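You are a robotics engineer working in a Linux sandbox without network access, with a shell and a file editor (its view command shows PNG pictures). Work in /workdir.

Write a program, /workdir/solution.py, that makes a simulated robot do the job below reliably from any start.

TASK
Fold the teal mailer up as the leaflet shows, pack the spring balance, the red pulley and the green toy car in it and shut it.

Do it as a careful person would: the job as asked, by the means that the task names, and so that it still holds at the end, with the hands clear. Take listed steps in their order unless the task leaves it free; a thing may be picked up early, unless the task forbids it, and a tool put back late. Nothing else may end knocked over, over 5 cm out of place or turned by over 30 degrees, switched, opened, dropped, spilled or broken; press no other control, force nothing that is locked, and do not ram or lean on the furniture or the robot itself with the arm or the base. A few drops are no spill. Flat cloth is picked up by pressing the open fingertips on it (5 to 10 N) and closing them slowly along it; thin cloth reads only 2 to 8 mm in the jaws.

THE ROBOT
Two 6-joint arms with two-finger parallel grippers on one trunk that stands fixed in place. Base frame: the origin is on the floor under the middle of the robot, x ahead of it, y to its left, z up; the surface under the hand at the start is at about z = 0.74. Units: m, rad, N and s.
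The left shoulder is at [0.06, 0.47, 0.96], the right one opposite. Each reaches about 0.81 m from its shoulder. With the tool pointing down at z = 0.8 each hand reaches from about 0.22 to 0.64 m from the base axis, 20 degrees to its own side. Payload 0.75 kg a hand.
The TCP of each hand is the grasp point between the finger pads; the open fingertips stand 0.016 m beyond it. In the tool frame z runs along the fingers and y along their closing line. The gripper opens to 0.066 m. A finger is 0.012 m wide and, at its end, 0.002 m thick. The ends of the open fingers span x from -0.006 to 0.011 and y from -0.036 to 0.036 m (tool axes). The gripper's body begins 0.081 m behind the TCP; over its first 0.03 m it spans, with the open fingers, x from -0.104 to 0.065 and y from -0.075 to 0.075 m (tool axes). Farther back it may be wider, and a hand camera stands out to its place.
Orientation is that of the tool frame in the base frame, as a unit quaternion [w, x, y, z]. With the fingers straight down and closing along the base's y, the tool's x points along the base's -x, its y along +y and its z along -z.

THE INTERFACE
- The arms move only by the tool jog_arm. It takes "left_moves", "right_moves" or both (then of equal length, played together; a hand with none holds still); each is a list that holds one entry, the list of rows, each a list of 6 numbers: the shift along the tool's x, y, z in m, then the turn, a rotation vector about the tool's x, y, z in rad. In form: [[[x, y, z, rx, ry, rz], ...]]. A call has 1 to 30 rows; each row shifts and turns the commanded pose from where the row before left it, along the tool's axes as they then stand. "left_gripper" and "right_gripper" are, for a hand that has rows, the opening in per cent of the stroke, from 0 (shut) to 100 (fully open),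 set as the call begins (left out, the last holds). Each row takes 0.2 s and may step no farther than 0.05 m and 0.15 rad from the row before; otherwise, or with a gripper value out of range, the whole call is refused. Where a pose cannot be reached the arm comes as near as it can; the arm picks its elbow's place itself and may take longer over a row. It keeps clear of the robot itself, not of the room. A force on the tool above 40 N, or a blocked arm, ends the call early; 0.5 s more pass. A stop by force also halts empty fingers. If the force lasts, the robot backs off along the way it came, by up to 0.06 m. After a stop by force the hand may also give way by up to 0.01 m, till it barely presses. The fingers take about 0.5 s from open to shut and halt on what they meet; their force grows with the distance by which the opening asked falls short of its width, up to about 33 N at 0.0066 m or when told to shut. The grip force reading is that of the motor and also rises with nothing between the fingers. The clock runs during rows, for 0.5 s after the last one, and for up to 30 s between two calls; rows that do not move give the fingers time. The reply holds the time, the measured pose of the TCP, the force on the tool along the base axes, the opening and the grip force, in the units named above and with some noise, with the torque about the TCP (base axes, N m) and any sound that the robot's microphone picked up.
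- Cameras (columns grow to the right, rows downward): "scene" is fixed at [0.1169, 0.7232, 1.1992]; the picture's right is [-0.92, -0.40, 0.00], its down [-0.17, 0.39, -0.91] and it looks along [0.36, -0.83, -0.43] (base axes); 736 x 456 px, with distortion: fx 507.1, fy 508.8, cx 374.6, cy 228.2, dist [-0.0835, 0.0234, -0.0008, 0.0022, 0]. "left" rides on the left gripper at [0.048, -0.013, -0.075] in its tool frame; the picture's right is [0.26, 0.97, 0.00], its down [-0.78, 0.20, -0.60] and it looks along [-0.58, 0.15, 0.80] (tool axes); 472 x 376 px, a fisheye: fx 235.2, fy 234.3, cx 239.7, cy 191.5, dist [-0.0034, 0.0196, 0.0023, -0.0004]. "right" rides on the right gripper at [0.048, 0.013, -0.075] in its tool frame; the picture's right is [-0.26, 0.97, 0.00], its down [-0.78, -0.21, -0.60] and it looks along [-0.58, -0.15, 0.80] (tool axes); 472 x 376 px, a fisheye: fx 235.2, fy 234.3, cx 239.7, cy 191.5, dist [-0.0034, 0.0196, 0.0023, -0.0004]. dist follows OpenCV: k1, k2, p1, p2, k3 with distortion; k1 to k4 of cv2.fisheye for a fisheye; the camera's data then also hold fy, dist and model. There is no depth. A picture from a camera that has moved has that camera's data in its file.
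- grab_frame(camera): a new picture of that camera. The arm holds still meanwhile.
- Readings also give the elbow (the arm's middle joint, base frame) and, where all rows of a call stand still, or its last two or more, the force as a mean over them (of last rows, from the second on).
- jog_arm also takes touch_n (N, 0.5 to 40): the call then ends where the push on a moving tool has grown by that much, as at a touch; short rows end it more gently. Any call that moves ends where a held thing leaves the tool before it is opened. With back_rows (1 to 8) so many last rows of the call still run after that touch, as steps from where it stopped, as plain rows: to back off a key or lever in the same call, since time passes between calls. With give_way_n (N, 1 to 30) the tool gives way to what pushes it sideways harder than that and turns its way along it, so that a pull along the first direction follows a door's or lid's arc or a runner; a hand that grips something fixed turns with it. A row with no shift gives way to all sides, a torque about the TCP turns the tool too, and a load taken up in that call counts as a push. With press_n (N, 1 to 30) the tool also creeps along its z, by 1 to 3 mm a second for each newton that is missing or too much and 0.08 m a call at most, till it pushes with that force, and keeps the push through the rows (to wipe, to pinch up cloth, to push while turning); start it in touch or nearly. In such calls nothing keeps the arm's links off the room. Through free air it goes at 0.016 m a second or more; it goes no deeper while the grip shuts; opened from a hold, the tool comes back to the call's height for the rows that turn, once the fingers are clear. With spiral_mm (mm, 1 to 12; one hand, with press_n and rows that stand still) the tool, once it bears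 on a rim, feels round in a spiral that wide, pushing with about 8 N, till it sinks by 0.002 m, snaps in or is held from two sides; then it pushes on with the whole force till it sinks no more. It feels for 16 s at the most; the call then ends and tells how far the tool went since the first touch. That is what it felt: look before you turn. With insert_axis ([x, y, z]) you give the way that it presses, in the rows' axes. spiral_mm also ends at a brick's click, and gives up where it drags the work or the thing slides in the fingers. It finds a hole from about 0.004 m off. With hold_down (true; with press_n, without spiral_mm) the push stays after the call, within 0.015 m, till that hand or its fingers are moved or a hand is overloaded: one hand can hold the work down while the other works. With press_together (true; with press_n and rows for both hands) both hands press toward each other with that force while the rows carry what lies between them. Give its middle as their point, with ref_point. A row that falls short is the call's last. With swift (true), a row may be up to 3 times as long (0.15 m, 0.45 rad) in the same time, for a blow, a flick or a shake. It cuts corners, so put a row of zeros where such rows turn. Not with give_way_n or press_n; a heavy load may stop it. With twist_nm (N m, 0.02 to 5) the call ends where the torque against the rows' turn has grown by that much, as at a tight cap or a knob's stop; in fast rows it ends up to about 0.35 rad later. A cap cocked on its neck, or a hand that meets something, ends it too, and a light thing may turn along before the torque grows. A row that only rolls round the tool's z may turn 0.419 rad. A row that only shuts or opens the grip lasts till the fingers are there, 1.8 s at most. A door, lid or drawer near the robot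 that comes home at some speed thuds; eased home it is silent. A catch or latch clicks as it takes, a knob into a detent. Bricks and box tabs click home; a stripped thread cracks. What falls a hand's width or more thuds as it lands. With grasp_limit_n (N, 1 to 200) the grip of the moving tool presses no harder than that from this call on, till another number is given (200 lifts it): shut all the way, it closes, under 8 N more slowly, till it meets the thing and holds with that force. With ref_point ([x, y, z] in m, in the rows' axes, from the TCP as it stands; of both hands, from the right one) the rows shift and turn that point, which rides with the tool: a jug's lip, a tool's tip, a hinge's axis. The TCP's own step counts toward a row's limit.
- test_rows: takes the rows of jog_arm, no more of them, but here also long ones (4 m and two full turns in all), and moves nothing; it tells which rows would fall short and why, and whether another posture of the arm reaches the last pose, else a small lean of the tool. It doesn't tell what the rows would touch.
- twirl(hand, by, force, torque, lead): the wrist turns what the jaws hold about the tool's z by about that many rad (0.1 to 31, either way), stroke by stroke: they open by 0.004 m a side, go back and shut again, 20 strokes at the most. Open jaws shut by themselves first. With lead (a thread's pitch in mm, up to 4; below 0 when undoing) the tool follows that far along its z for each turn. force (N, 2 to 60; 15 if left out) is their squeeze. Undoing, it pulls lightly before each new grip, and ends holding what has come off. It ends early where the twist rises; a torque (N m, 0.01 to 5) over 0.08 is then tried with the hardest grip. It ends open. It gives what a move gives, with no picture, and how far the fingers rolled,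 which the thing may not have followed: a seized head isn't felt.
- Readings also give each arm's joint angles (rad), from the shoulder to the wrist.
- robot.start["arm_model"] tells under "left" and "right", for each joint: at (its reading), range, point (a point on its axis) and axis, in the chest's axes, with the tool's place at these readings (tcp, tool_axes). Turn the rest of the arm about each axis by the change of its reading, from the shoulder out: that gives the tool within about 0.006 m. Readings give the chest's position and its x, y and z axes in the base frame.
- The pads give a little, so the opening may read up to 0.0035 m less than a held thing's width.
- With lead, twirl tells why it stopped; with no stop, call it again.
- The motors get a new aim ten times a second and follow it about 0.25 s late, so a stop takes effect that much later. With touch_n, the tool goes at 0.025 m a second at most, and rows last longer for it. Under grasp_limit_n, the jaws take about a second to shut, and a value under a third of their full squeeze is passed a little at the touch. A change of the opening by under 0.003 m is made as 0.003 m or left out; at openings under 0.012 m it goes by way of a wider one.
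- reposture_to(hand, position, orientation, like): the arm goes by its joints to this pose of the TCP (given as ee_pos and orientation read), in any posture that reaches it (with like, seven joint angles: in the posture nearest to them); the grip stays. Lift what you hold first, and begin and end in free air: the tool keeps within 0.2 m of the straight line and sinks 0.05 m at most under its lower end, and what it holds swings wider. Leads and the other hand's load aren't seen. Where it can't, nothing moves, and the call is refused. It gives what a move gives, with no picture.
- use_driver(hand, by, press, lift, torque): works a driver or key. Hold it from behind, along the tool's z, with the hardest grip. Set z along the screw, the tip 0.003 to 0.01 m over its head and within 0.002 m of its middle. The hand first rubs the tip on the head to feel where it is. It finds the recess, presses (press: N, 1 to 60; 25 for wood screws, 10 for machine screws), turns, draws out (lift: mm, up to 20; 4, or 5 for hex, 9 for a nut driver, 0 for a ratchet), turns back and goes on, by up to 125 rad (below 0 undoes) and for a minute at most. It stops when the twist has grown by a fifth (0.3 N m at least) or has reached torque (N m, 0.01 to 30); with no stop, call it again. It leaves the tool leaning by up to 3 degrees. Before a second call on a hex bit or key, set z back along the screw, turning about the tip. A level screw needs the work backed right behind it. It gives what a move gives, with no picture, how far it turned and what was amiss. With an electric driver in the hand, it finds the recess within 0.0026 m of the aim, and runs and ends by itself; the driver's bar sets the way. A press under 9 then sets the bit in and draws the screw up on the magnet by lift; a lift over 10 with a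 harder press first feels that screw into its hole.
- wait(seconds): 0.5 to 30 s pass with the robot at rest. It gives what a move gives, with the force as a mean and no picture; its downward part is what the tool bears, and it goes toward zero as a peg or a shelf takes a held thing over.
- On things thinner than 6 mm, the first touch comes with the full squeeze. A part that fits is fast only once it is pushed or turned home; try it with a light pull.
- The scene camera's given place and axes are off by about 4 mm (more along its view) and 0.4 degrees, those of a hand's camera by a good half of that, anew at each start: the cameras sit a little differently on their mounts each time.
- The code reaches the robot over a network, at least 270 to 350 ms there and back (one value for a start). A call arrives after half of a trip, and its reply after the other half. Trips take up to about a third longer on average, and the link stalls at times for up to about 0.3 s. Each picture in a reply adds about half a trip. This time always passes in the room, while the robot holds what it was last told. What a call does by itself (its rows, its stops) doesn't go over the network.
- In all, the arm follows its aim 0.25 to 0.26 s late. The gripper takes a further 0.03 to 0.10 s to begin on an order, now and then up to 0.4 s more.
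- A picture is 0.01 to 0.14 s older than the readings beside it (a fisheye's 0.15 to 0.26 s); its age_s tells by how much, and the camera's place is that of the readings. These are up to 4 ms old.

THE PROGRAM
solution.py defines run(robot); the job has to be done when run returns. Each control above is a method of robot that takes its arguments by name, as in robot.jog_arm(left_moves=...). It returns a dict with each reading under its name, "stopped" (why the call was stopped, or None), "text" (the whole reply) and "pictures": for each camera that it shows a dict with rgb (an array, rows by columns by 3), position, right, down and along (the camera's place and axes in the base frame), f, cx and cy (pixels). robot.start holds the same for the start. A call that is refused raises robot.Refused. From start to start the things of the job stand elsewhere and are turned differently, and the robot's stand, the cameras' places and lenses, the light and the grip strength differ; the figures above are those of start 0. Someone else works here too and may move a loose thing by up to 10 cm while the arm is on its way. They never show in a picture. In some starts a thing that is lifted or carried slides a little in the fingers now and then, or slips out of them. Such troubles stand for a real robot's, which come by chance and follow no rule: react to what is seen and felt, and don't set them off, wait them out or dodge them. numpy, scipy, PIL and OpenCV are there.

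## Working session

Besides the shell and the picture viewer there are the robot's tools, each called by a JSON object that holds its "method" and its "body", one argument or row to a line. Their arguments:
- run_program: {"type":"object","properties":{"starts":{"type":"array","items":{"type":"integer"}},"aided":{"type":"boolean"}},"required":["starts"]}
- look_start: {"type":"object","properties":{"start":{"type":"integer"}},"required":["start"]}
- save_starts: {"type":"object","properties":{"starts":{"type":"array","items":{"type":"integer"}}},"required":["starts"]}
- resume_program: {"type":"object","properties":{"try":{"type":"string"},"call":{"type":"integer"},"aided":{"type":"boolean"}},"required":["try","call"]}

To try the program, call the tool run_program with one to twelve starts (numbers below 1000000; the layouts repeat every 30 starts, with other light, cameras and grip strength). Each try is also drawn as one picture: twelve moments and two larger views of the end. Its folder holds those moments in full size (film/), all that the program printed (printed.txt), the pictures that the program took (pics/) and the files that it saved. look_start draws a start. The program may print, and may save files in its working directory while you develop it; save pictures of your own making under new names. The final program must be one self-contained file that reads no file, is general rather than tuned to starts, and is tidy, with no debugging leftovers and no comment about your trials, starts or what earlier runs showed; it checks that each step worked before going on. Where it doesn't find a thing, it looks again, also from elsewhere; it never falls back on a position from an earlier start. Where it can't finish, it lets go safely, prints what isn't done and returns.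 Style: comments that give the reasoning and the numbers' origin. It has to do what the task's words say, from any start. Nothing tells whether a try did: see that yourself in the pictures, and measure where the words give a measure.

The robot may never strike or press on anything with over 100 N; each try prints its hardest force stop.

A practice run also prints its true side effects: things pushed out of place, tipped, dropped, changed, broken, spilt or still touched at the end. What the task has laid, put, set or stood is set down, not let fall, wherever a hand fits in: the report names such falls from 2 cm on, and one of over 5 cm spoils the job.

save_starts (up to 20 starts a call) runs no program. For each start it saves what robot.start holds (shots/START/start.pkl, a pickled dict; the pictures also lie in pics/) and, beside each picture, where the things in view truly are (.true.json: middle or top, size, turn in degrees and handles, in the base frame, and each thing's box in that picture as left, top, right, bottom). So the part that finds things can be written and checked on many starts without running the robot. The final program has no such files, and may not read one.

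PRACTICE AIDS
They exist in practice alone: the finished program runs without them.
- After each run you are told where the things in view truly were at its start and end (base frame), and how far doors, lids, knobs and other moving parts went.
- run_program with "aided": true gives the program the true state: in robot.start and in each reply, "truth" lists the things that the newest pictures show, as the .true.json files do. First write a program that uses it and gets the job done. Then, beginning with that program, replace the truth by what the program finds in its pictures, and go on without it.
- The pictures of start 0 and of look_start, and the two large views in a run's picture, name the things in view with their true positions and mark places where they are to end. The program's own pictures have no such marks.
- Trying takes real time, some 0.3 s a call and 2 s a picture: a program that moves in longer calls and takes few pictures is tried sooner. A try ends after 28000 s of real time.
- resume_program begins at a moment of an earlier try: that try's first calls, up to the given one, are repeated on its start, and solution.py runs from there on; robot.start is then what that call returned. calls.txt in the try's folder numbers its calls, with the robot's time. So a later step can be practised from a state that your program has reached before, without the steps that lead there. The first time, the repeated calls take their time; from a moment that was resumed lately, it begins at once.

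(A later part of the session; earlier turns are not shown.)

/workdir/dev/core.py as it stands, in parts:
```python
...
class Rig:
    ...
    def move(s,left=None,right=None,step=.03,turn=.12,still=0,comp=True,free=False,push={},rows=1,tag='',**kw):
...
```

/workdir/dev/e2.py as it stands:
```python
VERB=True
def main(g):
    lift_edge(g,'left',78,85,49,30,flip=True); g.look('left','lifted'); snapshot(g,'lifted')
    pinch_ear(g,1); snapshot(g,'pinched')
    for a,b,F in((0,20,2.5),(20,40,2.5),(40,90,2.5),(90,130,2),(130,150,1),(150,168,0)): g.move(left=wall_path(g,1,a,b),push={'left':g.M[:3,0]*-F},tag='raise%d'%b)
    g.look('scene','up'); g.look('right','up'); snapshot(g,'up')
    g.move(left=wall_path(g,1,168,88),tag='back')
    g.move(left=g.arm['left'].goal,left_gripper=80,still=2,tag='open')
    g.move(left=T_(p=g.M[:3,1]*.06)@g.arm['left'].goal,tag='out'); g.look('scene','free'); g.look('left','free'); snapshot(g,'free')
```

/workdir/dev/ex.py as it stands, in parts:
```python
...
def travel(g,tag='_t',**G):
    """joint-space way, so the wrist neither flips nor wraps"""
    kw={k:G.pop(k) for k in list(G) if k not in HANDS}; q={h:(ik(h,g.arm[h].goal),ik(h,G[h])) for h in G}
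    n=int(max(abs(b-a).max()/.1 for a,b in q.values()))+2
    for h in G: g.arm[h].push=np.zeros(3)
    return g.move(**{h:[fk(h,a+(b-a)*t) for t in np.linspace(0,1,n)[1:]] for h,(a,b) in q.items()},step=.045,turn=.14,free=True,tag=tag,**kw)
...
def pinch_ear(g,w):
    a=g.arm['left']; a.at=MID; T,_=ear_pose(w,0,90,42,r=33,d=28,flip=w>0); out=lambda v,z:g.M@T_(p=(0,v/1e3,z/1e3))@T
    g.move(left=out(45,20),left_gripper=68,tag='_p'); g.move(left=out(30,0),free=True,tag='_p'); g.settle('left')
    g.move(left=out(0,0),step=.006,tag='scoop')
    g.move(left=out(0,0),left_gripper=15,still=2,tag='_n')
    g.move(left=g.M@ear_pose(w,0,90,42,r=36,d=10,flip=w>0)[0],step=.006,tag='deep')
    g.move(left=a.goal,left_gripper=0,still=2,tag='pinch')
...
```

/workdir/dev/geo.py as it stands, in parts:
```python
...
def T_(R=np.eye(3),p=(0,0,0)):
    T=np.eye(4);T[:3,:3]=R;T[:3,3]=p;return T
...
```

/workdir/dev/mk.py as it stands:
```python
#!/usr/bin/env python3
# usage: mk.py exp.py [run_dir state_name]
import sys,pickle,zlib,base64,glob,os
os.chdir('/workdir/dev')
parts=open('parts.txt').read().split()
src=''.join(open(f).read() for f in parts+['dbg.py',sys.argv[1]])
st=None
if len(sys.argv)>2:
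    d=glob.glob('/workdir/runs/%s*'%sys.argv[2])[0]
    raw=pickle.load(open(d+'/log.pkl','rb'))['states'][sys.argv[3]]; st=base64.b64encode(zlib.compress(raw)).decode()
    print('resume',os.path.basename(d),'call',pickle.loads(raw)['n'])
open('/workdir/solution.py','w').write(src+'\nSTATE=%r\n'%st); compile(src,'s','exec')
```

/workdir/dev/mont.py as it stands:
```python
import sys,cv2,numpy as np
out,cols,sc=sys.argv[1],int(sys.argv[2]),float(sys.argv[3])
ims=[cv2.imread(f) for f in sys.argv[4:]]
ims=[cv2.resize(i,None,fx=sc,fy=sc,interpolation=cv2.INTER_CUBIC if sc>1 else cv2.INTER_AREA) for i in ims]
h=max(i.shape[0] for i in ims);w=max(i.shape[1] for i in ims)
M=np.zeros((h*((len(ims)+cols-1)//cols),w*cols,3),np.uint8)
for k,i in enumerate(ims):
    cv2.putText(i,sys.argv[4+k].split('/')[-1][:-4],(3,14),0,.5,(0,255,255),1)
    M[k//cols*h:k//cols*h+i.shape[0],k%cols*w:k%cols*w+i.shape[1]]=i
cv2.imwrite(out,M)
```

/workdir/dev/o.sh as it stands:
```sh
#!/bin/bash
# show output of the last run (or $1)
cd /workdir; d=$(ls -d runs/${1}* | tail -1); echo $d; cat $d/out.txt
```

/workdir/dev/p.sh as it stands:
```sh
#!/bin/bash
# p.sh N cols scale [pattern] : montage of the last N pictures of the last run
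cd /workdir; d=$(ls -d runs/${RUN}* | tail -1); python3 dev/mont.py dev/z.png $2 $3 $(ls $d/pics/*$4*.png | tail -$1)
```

View /workdir/dev/z.png

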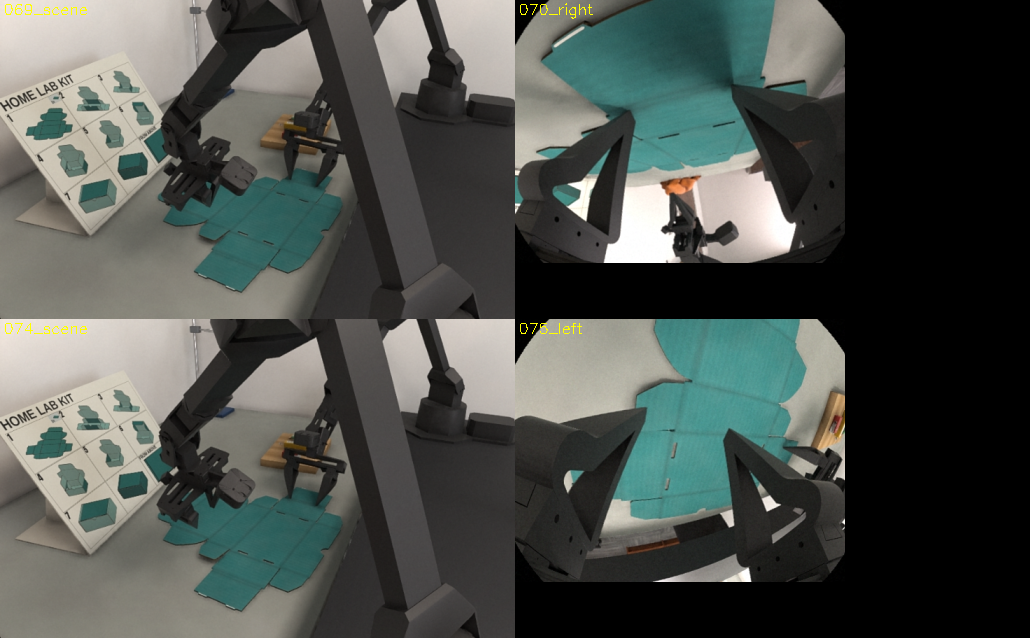

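```bash
cd /workdir; python3 - <<'E'
s=open('dev/ex.py').read()
s=s.replace("g.move(left=out(45,20),left_gripper=68,tag='_p');","rise(g,'left',70); travel(g,left=out(45,70),left_gripper=68);")
s+='''
def rise(g,h,dz,**kw): g.move(**{h:T_(p=(0,0,dz/1e3))@g.arm[h].goal},tag='_rise',**kw)
'''
open('dev/ex.py','w').write(s)
E
sed -i 's/,flip=True)/)/' dev/e2.py; dev/mk.py e2.py 018 held
```

```text
resume 018_start23 call 28
```

{"method": "resume_program", "body": {
  "try": "runs/018_start23",
  "call": 28,
  "aided": true
}}

```text
start 23: the program ran to its end; ended at 110 s after 33 calls; force stops 0; side effects: kit box right roll is still touched; picture: runs/020_start23/film.png
truly, at the start (base frame, m): teal mailer middle [0.343, 0.072, 0.741], turned -95.0 degrees; spring balance middle [0.44, -0.339, 0.77], turned 4.0 degrees; teal mailer inside top [0.347, 0.071, 0.743], turned -95.0 degrees; red pulley middle [0.433, -0.269, 0.77], turned 4.0 degrees; green toy car middle [0.442, -0.409, 0.774], turned 4.0 degrees; green car rear left wheel middle [0.419, -0.4, 0.768], turned to 0.0 degrees (shut 0.0, open 360.0); goods board middle [0.437, -0.339, 0.754], turned 4.0 degrees; green car front left wheel middle [0.465, -0.397, 0.768], turned to 0.0 degrees (shut 0.0, open 360.0); teal mailer back wall middle [0.426, 0.064, 0.741], turned to -0.0 degrees (shut 90.0, open 0.0); teal mailer right outer wall middle [0.332, -0.046, 0.741], turned to -0.0 degrees (shut 90.0, open 0.0); teal mailer right back ear middle [0.415, -0.044, 0.741], turned to 0.0 degrees (shut 90.0, open 0.0); teal mailer front wall middle [0.26, 0.079, 0.741], turned to 0.0 degrees (shut 90.0, open 0.0); teal mailer right wall top middle [0.329, -0.079, 0.741], turned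 to 0.0 degrees (shut 90.0, open 0.0); teal mailer right front ear middle [0.251, -0.029, 0.741], turned to -0.0 degrees (shut 90.0, open 0.0); teal mailer right inner wall middle [0.326, -0.111, 0.741], turned to 0.0 degrees (shut 90.0, open 0.0); teal mailer lid middle [0.508, 0.056, 0.741], turned to -0.0 degrees (shut 90.0, open 0.0)
truly, at the end (base frame, m): teal mailer middle [0.342, 0.072, 0.742], turned -95.0 degrees; spring balance middle [0.44, -0.339, 0.77], turned 4.0 degrees; teal mailer inside top [0.346, 0.072, 0.743], turned -95.0 degrees; red pulley middle [0.433, -0.269, 0.77], turned 4.0 degrees; green toy car middle [0.442, -0.409, 0.774], turned 4.0 degrees; teal mailer right wall top middle [0.33, -0.078, 0.741], turned to 0.2 degrees (shut 90.0, open 0.0); teal mailer right inner wall middle [0.327, -0.11, 0.742], turned to 0.1 degrees (shut 90.0, open 0.0); teal mailer right outer wall middle [0.333, -0.045, 0.742], turned to -0.1 degrees (shut 90.0, open 0.0); teal mailer left back ear middle [0.412, 0.175, 0.769], turned to -7.3 degrees (shut 90.0, open 0.0); teal mailer right back ear middle [0.395, -0.041, 0.769], turned to -9.4 degrees (shut 90.0, open 0.0); teal mailer left inner wall middle [0.357, 0.255, 0.742], turned to -0.0 degrees (shut 90.0, open 0.0); teal mailer left wall top middle [0.355, 0.223, 0.742], turned to -0.0 degrees (shut 90.0, open 0.0); teal mailer left outer wall middle [0.352, 0.19, 0.742], turned to 0.6 degrees (shut 90.0, open 0.0); teal mailer right front ear middle [0.251, -0.029, 0.742], turned to 1.4 degrees (shut 90.0, open 0.0); teal mailer left lid wing middle [0.42, 0.165, 0.852], turned to 0.0 degrees (shut 90.0, open 0.0); teal mailer right lid wing middle [0.404, -0.032, 0.852], turned to 0.9 degrees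 (shut 90.0, open 0.0)
truly, parts that move: green car rear left wheel turns from 0 (shut) to 360 (open) degrees: 0 at the start, 0 to 0 on the way, 0 at the end; green car front left wheel turns from 0 (shut) to 360 (open) degrees: 0 at the start, 0 to 0 on the way, 0 at the end; teal mailer back wall turns from 90 (shut) to 0 (open) degrees: -0 at the start, -0.2 to 146.7 on the way, 81.8 at the end; teal mailer right outer wall turns from 90 (shut) to 0 (open) degrees: -0 at the start, -3.5 to 2.9 on the way, -0.1 at the end; teal mailer right back ear turns from 90 (shut) to 0 (open) degrees: 0 at the start, -22.1 to 0.9 on the way, -9.4 at the end; teal mailer front wall turns from 90 (shut) to 0 (open) degrees: 0 at the start, 0 to 0 on the way, 0 at the end; teal mailer right wall top turns from 90 (shut) to 0 (open) degrees: 0 at the start, 0 to 2.6 on the way, 0.2 at the end; teal mailer right front ear turns from 90 (shut) to 0 (open) degrees: -0 at the start, -0 to 2.6 on the way, 1.4 at the end
```

```bash
cd /workdir; dev/o.sh | cut -c1-200; dev/p.sh 4 2 .7
```

```text
runs/020_start23
33 touch l at[ 81.2 138.6   0.4] e[ 3.2 -1.4  0.8] F[-2  1  2] g65.9 M[.344, .073, .742] y-5.0 t0 
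34 side l at[ 80.1 133.4   0.4] e[2.1 0.4 0.8] F[-5 12  4] g65.9 M[.344, .073, .742] y-5.0 t0 
35 unload l at[ 79.9 133.5   1.3] e[1.9 0.5 0.7] F[ 6  6 -5] g65.9 M[.344, .073, .742] y-5.0 t0 
36 arc l at[ 73.4 111.5  28. ] e[ -4.6 -15.1   3.5] F[ 0  0 -4] g65.9 M[.344, .072, .742] y-5.0 t0 bearL:5
39 pic left lifted M[.344, .072, .742] y-5.0 t0 bearL:5
39 == state lifted
45 scoop l at[ 88.5 108.5  18.4] e[ 1.5  2.7 -1.9] F[-3  3  1] g45.1 M[.344, .072, .742] y-5.0 t0 bearL:11
47 deep l at[92.1 95.   6.3] e[ 2.1  2.6 -1.9] F[-4  3  2] g9.4 M[.344, .072, .743] y-5.0 t1 bearL:26
48 pinch l at[92.1 92.8  8.9] e[2.1 0.4 0.7] F[ 6 -2 -4] g2.6 M[.344, .072, .742] y-5.0 t0 bearL:40
48 == state pinched
49 raise20 l at[86.4 94.3 20.6] e[0.7 1.4 1.1] F[ 6  0 -4] g3.4 M[.342, .073, .746] y-5.0 t2 back:8 bearL:35
50 raise40 l at[83.2 94.5 30.4] e[4.8 0.8 2. ] F[ 8 -3 -4] g5.1 M[.342, .072, .748] y-4.0 t4 back:19 bearL:29 fearR:2 outerR:2
51 raise90 l at[53.2 96.3 38.8] e[-0.8  1.3  1.3] F[ 3  1 -2] g2.1 M[.342, .072, .743] y-5.0 t1 back:87
52 raise130 l at[34.4 95.4 31.9] e[0.4 1.3 0.2] F[ 5  0 -2] g2.2 M[.342, .072, .743] y-4.0 t1 back:125 bearL:-24 outerR:-3 topR:2
53 raise150 l at[28.4 94.1 27.4] e[2.9 0.7 3.3] F[-1  4 12] g3.0 M[.342, .072, .743] y-5.0 t1 back:140 bearL:-30 bearR:-5 outerR:-3 topR:2
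54 raise168 l at[26.6 93.2 25.1] e[ 6.6  0.2 10.3] F[-5  6 20] g5.4 M[.342, .072, .743] y-5.0 t1 back:145 bearL:-31 bearR:-17 outerR:-2 topR:2
55 pic scene up M[.342, .072, .743] y-5.0 t1 back:146 bearL:-32 bearR:-19 outerR:-2 topR:2
56 pic right up M[.342, .072, .743] y-5.0 t1 back:146 bearL:-32 bearR:-22 outerR:-2 topR:2
56 == state up
57 back l at[53.4 96.2 35.5] e[-1.7  1.3 -2. ] F[-5  1  3] g1.9 M[.342, .072, .742] y-5.0 t0 back:87 bearR:-9
58 open l at[56.9 94.5 39.4] e[ 1.9 -0.5  1.9] F[ 0  1 -4] g52.5 M[.342, .072, .742] y-5.0 t0 back:81 bearL:-7 bearR:-9
59 out l at[ 59.4 153.6  36.3] e[ 4.4 -1.4 -1.2] F[ 3 -1 -4] g52.5 M[.342, .072, .742] y-5.0 t0 bearL:-7 bearR:-9
60 pic scene free M[.342, .072, .742] y-5.0 t0 back:81 bearL:-7 bearR:-9
61 pic left free M[.342, .072, .742] y-5.0 t0 bearL:-7 bearR:-9
61 == state free
```

View /workdir/dev/z.png

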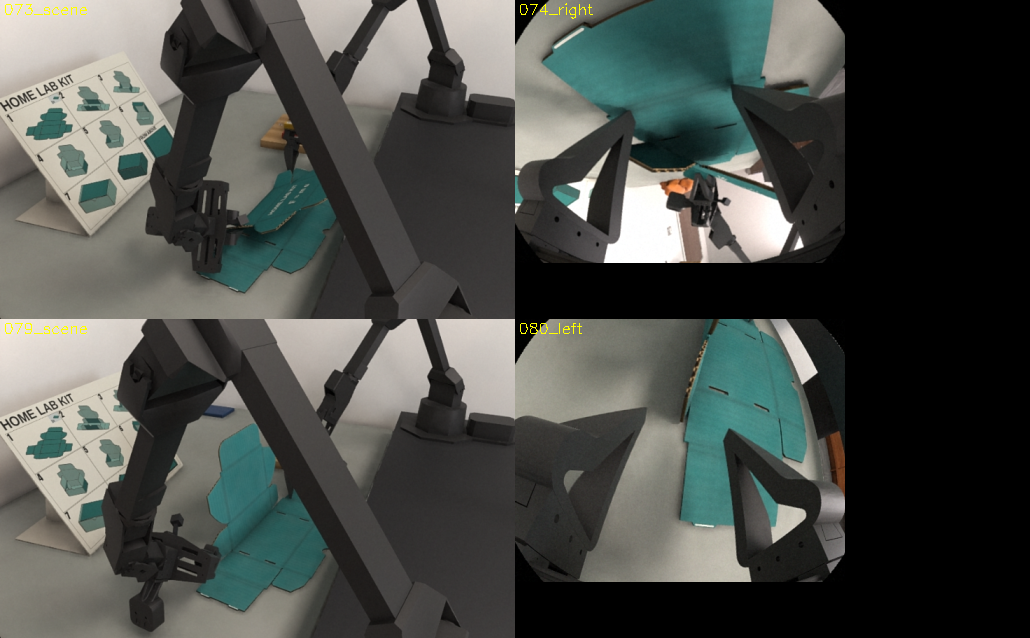

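```bash
cd /workdir; ls dev; cat dev/parts.txt; cat dev/mk.py; wc -l dev/*.py
```

```text
a.py
acc.pkl
b.py
band.py
c.py
cal.pkl
chk.py
core.py
dbg.py
e1.py
e2.py
env.py
ex.py
geo.py
lib0.py
m0.png
m1.png
m2.png
mk.py
mk.sh
model.py
mont.py
o.sh
p.sh
parts.txt
z.png
geo.py model.py core.py ex.py
#!/usr/bin/env python3
# usage: mk.py exp.py [run_dir state_name]
import sys,pickle,zlib,base64,glob,os
os.chdir('/workdir/dev')
parts=open('parts.txt').read().split()
src=''.join(open(f).read() for f in parts+['dbg.py',sys.argv[1]])
st=None
if len(sys.argv)>2:
    d=glob.glob('/workdir/runs/%s*'%sys.argv[2])[0]
    raw=pickle.load(open(d+'/log.pkl','rb'))['states'][sys.argv[3]]; st=base64.b64encode(zlib.compress(raw)).decode()
    print('resume',os.path.basename(d),'call',pickle.loads(raw)['n'])
open('/workdir/solution.py','w').write(src+'\nSTATE=%r\n'%st); compile(src,'s','exec')
    5 dev/a.py
   23 dev/b.py
   19 dev/band.py
   15 dev/c.py
   53 dev/chk.py
  149 dev/core.py
   36 dev/dbg.py
   11 dev/e1.py
    9 dev/e2.py
   34 dev/env.py
   67 dev/ex.py
   74 dev/geo.py
   47 dev/lib0.py
   12 dev/mk.py
   95 dev/model.py
   10 dev/mont.py
  659 total
```

```bash
cd /workdir; cat dev/geo.py dev/model.py
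```

```text
import json, pickle, time
import numpy as np, cv2
from scipy.spatial.transform import Rotation as Rot
from scipy.optimize import least_squares
def A(*a): return np.array(a, float)
def unit(v): v=np.asarray(v,float); return v/np.linalg.norm(v)
def rotv(v): return Rot.from_rotvec(v).as_matrix()
def logr(R): return Rot.from_matrix(R).as_rotvec()
def q2R(q): return Rot.from_quat([q[1],q[2],q[3],q[0]]).as_matrix()
def R2q(R): q=Rot.from_matrix(R).as_quat(); return [q[3],q[0],q[1],q[2]]
def Rx(a): return rotv([np.radians(a),0,0])
def Ry(a): return rotv([0,np.radians(a),0])
def Rz(a): return rotv([0,0,np.radians(a)])
def T_(R=np.eye(3),p=(0,0,0)):
    T=np.eye(4);T[:3,:3]=R;T[:3,3]=p;return T
def inv(T): return T_(T[:3,:3].T,-T[:3,:3].T@T[:3,3])
def app(T,p): return np.asarray(p)@T[:3,:3].T+T[:3,3]
def camT(c):
    R=np.array([c['right'],c['down'],c['along']],float).T
    u,_,v=np.linalg.svd(R); return T_(u@v,c['position'])
def proj_c(c,P):
    P=np.atleast_2d(P); d=np.asarray(c['dist'],float)
    if c['model']=='fisheye':
        r=np.hypot(P[:,0],P[:,1])+1e-12; t=np.arctan2(r,P[:,2]); t2=t*t
        s=t*(1+t2*(d[0]+t2*(d[1]+t2*(d[2]+t2*d[3]))))/r
        x,y=P[:,0]*s,P[:,1]*s
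    else:
        z=np.maximum(P[:,2],1e-3); a,b=P[:,0]/z,P[:,1]/z; r2=np.minimum(a*a+b*b,2.0)
        s=1+r2*(d[0]+r2*(d[1]+r2*d[4]))
        x=a*s+2*d[2]*a*b+d[3]*(r2+2*a*a); y=b*s+d[2]*(r2+2*b*b)+2*d[3]*a*b
    return np.stack([c['f']*x+c['cx'],c['fy']*y+c['cy']],1)
def proj(c,P,T=None): return proj_c(c,app(inv(camT(c) if T is None else T),P))
def rays_c(c,px):
    px=np.atleast_2d(np.asarray(px,float)); d=np.asarray(c['dist'],float)
    x=(px[:,0]-c['cx'])/c['f']; y=(px[:,1]-c['cy'])/c['fy']
    if c['model']=='fisheye':
        r=np.hypot(x,y)+1e-12; t=r.copy()
        for _ in range(8):
            t2=t*t; t=r/(1+t2*(d[0]+t2*(d[1]+t2*(d[2]+t2*d[3]))))
        return np.stack([np.sin(t)*x/r,np.sin(t)*y/r,np.cos(t)],1)
    a,b=x.copy(),y.copy()
    for _ in range(8):
        r2=a*a+b*b; s=1+r2*(d[0]+r2*(d[1]+r2*d[4]))
        a,b=(x-2*d[2]*a*b-d[3]*(r2+2*a*a))/s,(y-d[2]*(r2+2*b*b)-2*d[3]*a*b)/s
    v=np.stack([a,b,np.ones_like(a)],1); return v/np.linalg.norm(v,axis=1,keepdims=True)
def onplane(c,px,z,T=None):
    T=camT(c) if T is None else T
    v=rays_c(c,px)@T[:3,:3].T; return T[:3,3]+v*((z-T[2,3])/v[:,2])[:,None]
SIGN={'left':-1.,'right':1.}
def shoulder(h): return A(.06,-.47*SIGN[h],.96)
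L1,L1OFF,L2,L3=np.hypot(.3,.06),np.arctan2(.06,.3),.3,.1998
QLO=A(-3.054,-1.815,.035,-3.054,-1.833,-3.054);QHI=A(3.054,1.222,3.107,3.054,2.199,3.054)
TOOL0=np.array([[0,0,1],[0,1,0],[-1,0,0]],float)
def fk(h,q,allp=False):
    s=SIGN[h]; R=rotv([0,0,s*q[0]]); p=shoulder(h)
    e=p+R@rotv([0,q[1]+L1OFF,0])@A(0,0,L1)
    R=R@rotv([0,q[1]+q[2]-np.pi/2,0]); w=e+R[:,0]*L2
    R=R@rotv([s*q[3],0,0])@rotv([0,q[4],0])@rotv([s*q[5],0,0])@TOOL0
    T=T_(R,w+R[:,2]*L3)
    return (T,e,w) if allp else T
def ik(h,T,flip=False):
    s=SIGN[h]; w=T[:3,3]-T[:3,2]*L3-shoulder(h); d=np.linalg.norm(w)
    az=np.arctan2(w[1],w[0]); el=np.arctan2(w[2],np.hypot(w[0],w[1]))
    c=(L1*L1+d*d-L2*L2)/(2*L1*d)
    if abs(c)>1: return None
    up=el+np.arccos(c); q1=np.pi/2-up-L1OFF
    bend=np.pi-np.arccos((L1*L1+L2*L2-d*d)/(2*L1*L2)); q2=bend+L1OFF
    R=(rotv([0,0,az])@rotv([0,q1+q2-np.pi/2,0])).T@T[:3,:3]@TOOL0.T
    q4=np.arccos(np.clip(R[0,0],-1,1)); q3=np.arctan2(R[1,0],-R[2,0]); q5=np.arctan2(R[0,1],R[0,2])
    if flip: q4=-q4; q3=(q3+2*np.pi)%(2*np.pi)-np.pi; q5=(q5+2*np.pi)%(2*np.pi)-np.pi
    return A(s*az,q1,q2,s*q3,q4,s*q5)
def toolR(z,xhint):
    z=unit(z); x=unit(np.asarray(xhint,float)-z*np.dot(xhint,z)); return np.array([x,np.cross(z,x),z]).T
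DOWN=np.diag([-1.,1,-1])
TH=3.0
def mirror(poly,su,sv): return [(u*su,v*sv) for u,v in poly]
def make_panels():
    # name: parent, pivot (u,v), axis (u,v), outline; the outline's closing edge is the hinge
    P={'base':(None,(0,0),(1,0),[(-54,-88.2),(54,-88.2),(54,88.2),(-54,88.2)])}
    notch=[(-113+10*np.cos(a),10*np.sin(a)) for a in np.linspace(-np.pi/2,np.pi/2,5)]
    P['front']=('base',(-54,0),(0,1),[(-54,-85),(-113,-85)]+notch+[(-113,85),(-54,85)])
    P['back']=('base',(54,0),(0,-1),[(54,-85),(113,-85),(113,85),(54,85)])
    P['lid']=('back',(113,0),(0,-1),[(113,-76.7),(217.7,-76.7),(217.7,76.7),(113,76.7)])
    t=[(217.7,72.5),(254,72),(263,69),(269.5,62.5),(272,53)]
    P['tuck']=('lid',(217.7,0),(0,-1),mirror(t,1,-1)+t[::-1])
    for s,n in((1,'L'),(-1,'R')):
        ear=[(58,85),(58,130),(61,134),(94.5,134),(108.5,110),(110.5,85)]
        P['fear'+n]=('front',(0,85*s),(s,0),mirror(ear,-1,s))
        P['bear'+n]=('back',(0,85*s),(s,0),mirror(ear,1,s))
        P['outer'+n]=('base',(0,88.2*s),(s,0),mirror([(-55,88.2),(-55,147.3),(55,147.3),(55,88.2)],1,s))
        P['top'+n]=('outer'+n,(0,147.3*s),(s,0),mirror([(-51.5,147.3),(-51.5,154.1),(51.5,154.1),(51.5,147.3)],1,s))
        P['inner'+n]=('top'+n,(0,154.1*s),(s,0),mirror([(-51.5,154.1),(-48.5,212),(48.5,212),(51.5,154.1)],1,s))
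        P['wing'+n]=('lid',(0,76.7*s),(s,0),mirror([(115,76.7),(118,90),(128,104),(160,127),(194,127),(211,76.7)],1,s))
    return P
PANELS=make_panels()
def frames(ang):
    F={}
    for n,(par,piv,ax,_) in PANELS.items():
        if par is None: F[n]=np.eye(4); continue
        R=rotv(np.radians(ang.get(n,0.))*A(*ax,0)); p=A(*piv,TH/2)/1e3
        F[n]=F[par]@T_(R,p-R@p)
    return F
def inside(poly,q):
    a=np.asarray(poly,float); b=np.roll(a,-1,0)
    x,y=q[:,0,None],q[:,1,None]
    c=((a[:,1]>y)!=(b[:,1]>y))&(x<(b[:,0]-a[:,0])*(y-a[:,1])/(b[:,1]-a[:,1]+1e-12)+a[:,0])
    return c.sum(1)%2==1
def make_rim(step=3.):
    out={}
    for n,(_,_,_,poly) in PANELS.items():
        pts=[];nrm=[]
        for a,b in zip(np.array(poly,float),np.roll(np.array(poly,float),-1,0)):
            l=np.linalg.norm(b-a); k=max(1,int(l/step)); q=a+(b-a)*((np.arange(k)+.5)/k)[:,None]
            e=A(b[1]-a[1],a[0]-b[0])/l
            if inside(poly,((a+b)/2+e*.2)[None])[0]: e=-e
            free=np.ones(k,bool)
            for m in PANELS:
                if m!=n: free&=~inside(PANELS[m][3],q+e*1.)
            pts.append(q[free]); nrm.append(np.tile(e,(free.sum(),1)))
        out[n]=(np.vstack(pts)/1e3,np.vstack(nrm))
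    return out
RIM=make_rim()
def first_hit(F,o,d):
    best=np.full(len(d),np.inf); who=np.full(len(d),-1)
    for i,(n,(_,_,_,poly)) in enumerate(PANELS.items()):
        Ti=inv(F[n]); oo=app(Ti,o); dd=d@Ti[:3,:3].T
        t=(TH/2e3-oo[2])/(dd[:,2]+1e-12); q=(oo+dd*t[:,None])[:,:2]*1e3
        ok=(t>0)&(t<best)&inside(poly,q); best[ok]=t[ok]; who[ok]=i
    return best,who
def tealness(rgb):
    f=cv2.GaussianBlur(rgb.astype(np.float32),(0,0),.6)
    return ((f[...,1]+f[...,2])/2-f[...,0])/(f.sum(2)/3+15)
def sample(im,p): return cv2.remap(im,p[...,0].astype(np.float32),p[...,1].astype(np.float32),cv2.INTER_LINEAR,borderMode=cv2.BORDER_CONSTANT,borderValue=float('nan'))
def outline(c,C,ang):
    """C: camera in the mailer frame. Visible rim points against non-mailer background."""
    F=frames(ang); o=C[:3,3]; N=[];Q=[];P=[];E=[]
    for n,(q,e) in RIM.items():
        if not len(q): continue
        z=TH/1e3 if app(inv(F[n]),o)[2]>TH/2e3 else 0.
        q3=np.c_[q,np.full(len(q),z)]; N+=[n]*len(q); Q.append(q3); P.append(app(F[n],q3)); E.append(np.c_[e,np.zeros(len(e))]@F[n][:3,:3].T)
    N=np.array(N);Q=np.vstack(Q);P=np.vstack(P);E=np.vstack(E)
    Tn=np.vstack([np.cross(np.c_[RIM[n][1],np.zeros(len(RIM[n][1]))],[0,0,1])@F[n][:3,:3].T for n in RIM if len(RIM[n][0])])
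    p=proj(c,P,C); t=proj(c,P+Tn*1e-3,C)-p; nn=np.c_[t[:,1],-t[:,0]]; nn/=np.linalg.norm(nn,axis=1,keepdims=True)+1e-9
    nn*=np.sign(((proj(c,P+E*1e-3,C)-p)*nn).sum(1))[:,None]
    H,W=c['rgb'].shape[:2]; ok=(p[:,0]>3)&(p[:,0]<W-4)&(p[:,1]>3)&(p[:,1]<H-4)&(app(inv(C),P)[:,2]>.01)
    N,Q,P,p,nn=N[ok],Q[ok],P[ok],p[ok],nn[ok]
    d=P-o; r=np.linalg.norm(d,axis=1); t,_=first_hit(F,o,d/r[:,None]); seen=t>r-.008
    _,w=first_hit(F,o,rays_c(c,p+nn*5)@C[:3,:3].T)
    return N,Q,P,p,nn,seen,w<0
def find_edges(teal,bright,p,nn,reach):
    s=np.arange(-reach-3,reach+3.01,.5); pts=p[:,None]+nn[:,None]*s[None,:,None]
    v=sample(teal,pts); g=v[:,:-6]-v[:,6:]; sc=s[3:-3]
    g=np.nan_to_num(g); k=np.argmax(g*(1-.3*(sc/reach)**2),1); i=np.arange(len(k)); k=np.clip(k,1,len(sc)-2)
    a,b,cc=g[i,k-1],g[i,k],g[i,k+1]; off=sc[k]+.25*np.clip((a-cc)/(a-2*b+cc-1e-9),-1,1)
    br=sample(bright,pts); outv=br[i,np.minimum(k+9,len(s)-1)]; inv_=br[i,np.maximum(k-3,0)]
    return off,(b>.12)&(outv>inv_*.9)
def fit_cam(c,C,ang={},reaches=(25,12,6,3,3)):
    teal=tealness(c['rgb']); bright=c['rgb'].astype(np.float32).mean(2)
    for reach in reaches:
        N,Q,P,p,nn,seen,bg=outline(c,C,ang); k=seen&bg; N,Q,P,p,nn=N[k],Q[k],P[k],p[k],nn[k]
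        off,ok=find_edges(teal,bright,p,nn,reach); N,Q,P,tg,nn=N[ok],Q[ok],P[ok],(p+nn*off[:,None])[ok],nn[ok]
        f=lambda x:((proj(c,P,C@T_(rotv(x[:3]),x[3:]))-tg)*nn).sum(1)
        r=least_squares(f,np.zeros(6),loss='cauchy',f_scale=reach/5,x_scale=[1,1,1,.2,.2,.2]); C=C@T_(rotv(r.x[:3]),r.x[3:])
    return C,r.fun,N,Q,tg
def draw(c,C,ang={},sc=2,tg=None):
    im=cv2.resize(c['rgb'][...,::-1].copy(),None,fx=sc,fy=sc,interpolation=cv2.INTER_CUBIC)
    N,Q,P,p,nn,seen,bg=outline(c,C,ang)
    for q,b in zip(p[seen],bg[seen]): cv2.circle(im,tuple(int(v) for v in((q+.5)*sc-.5)*16),12,(0,0,255) if b else(255,0,255),-1,cv2.LINE_AA,4)
    return im
```

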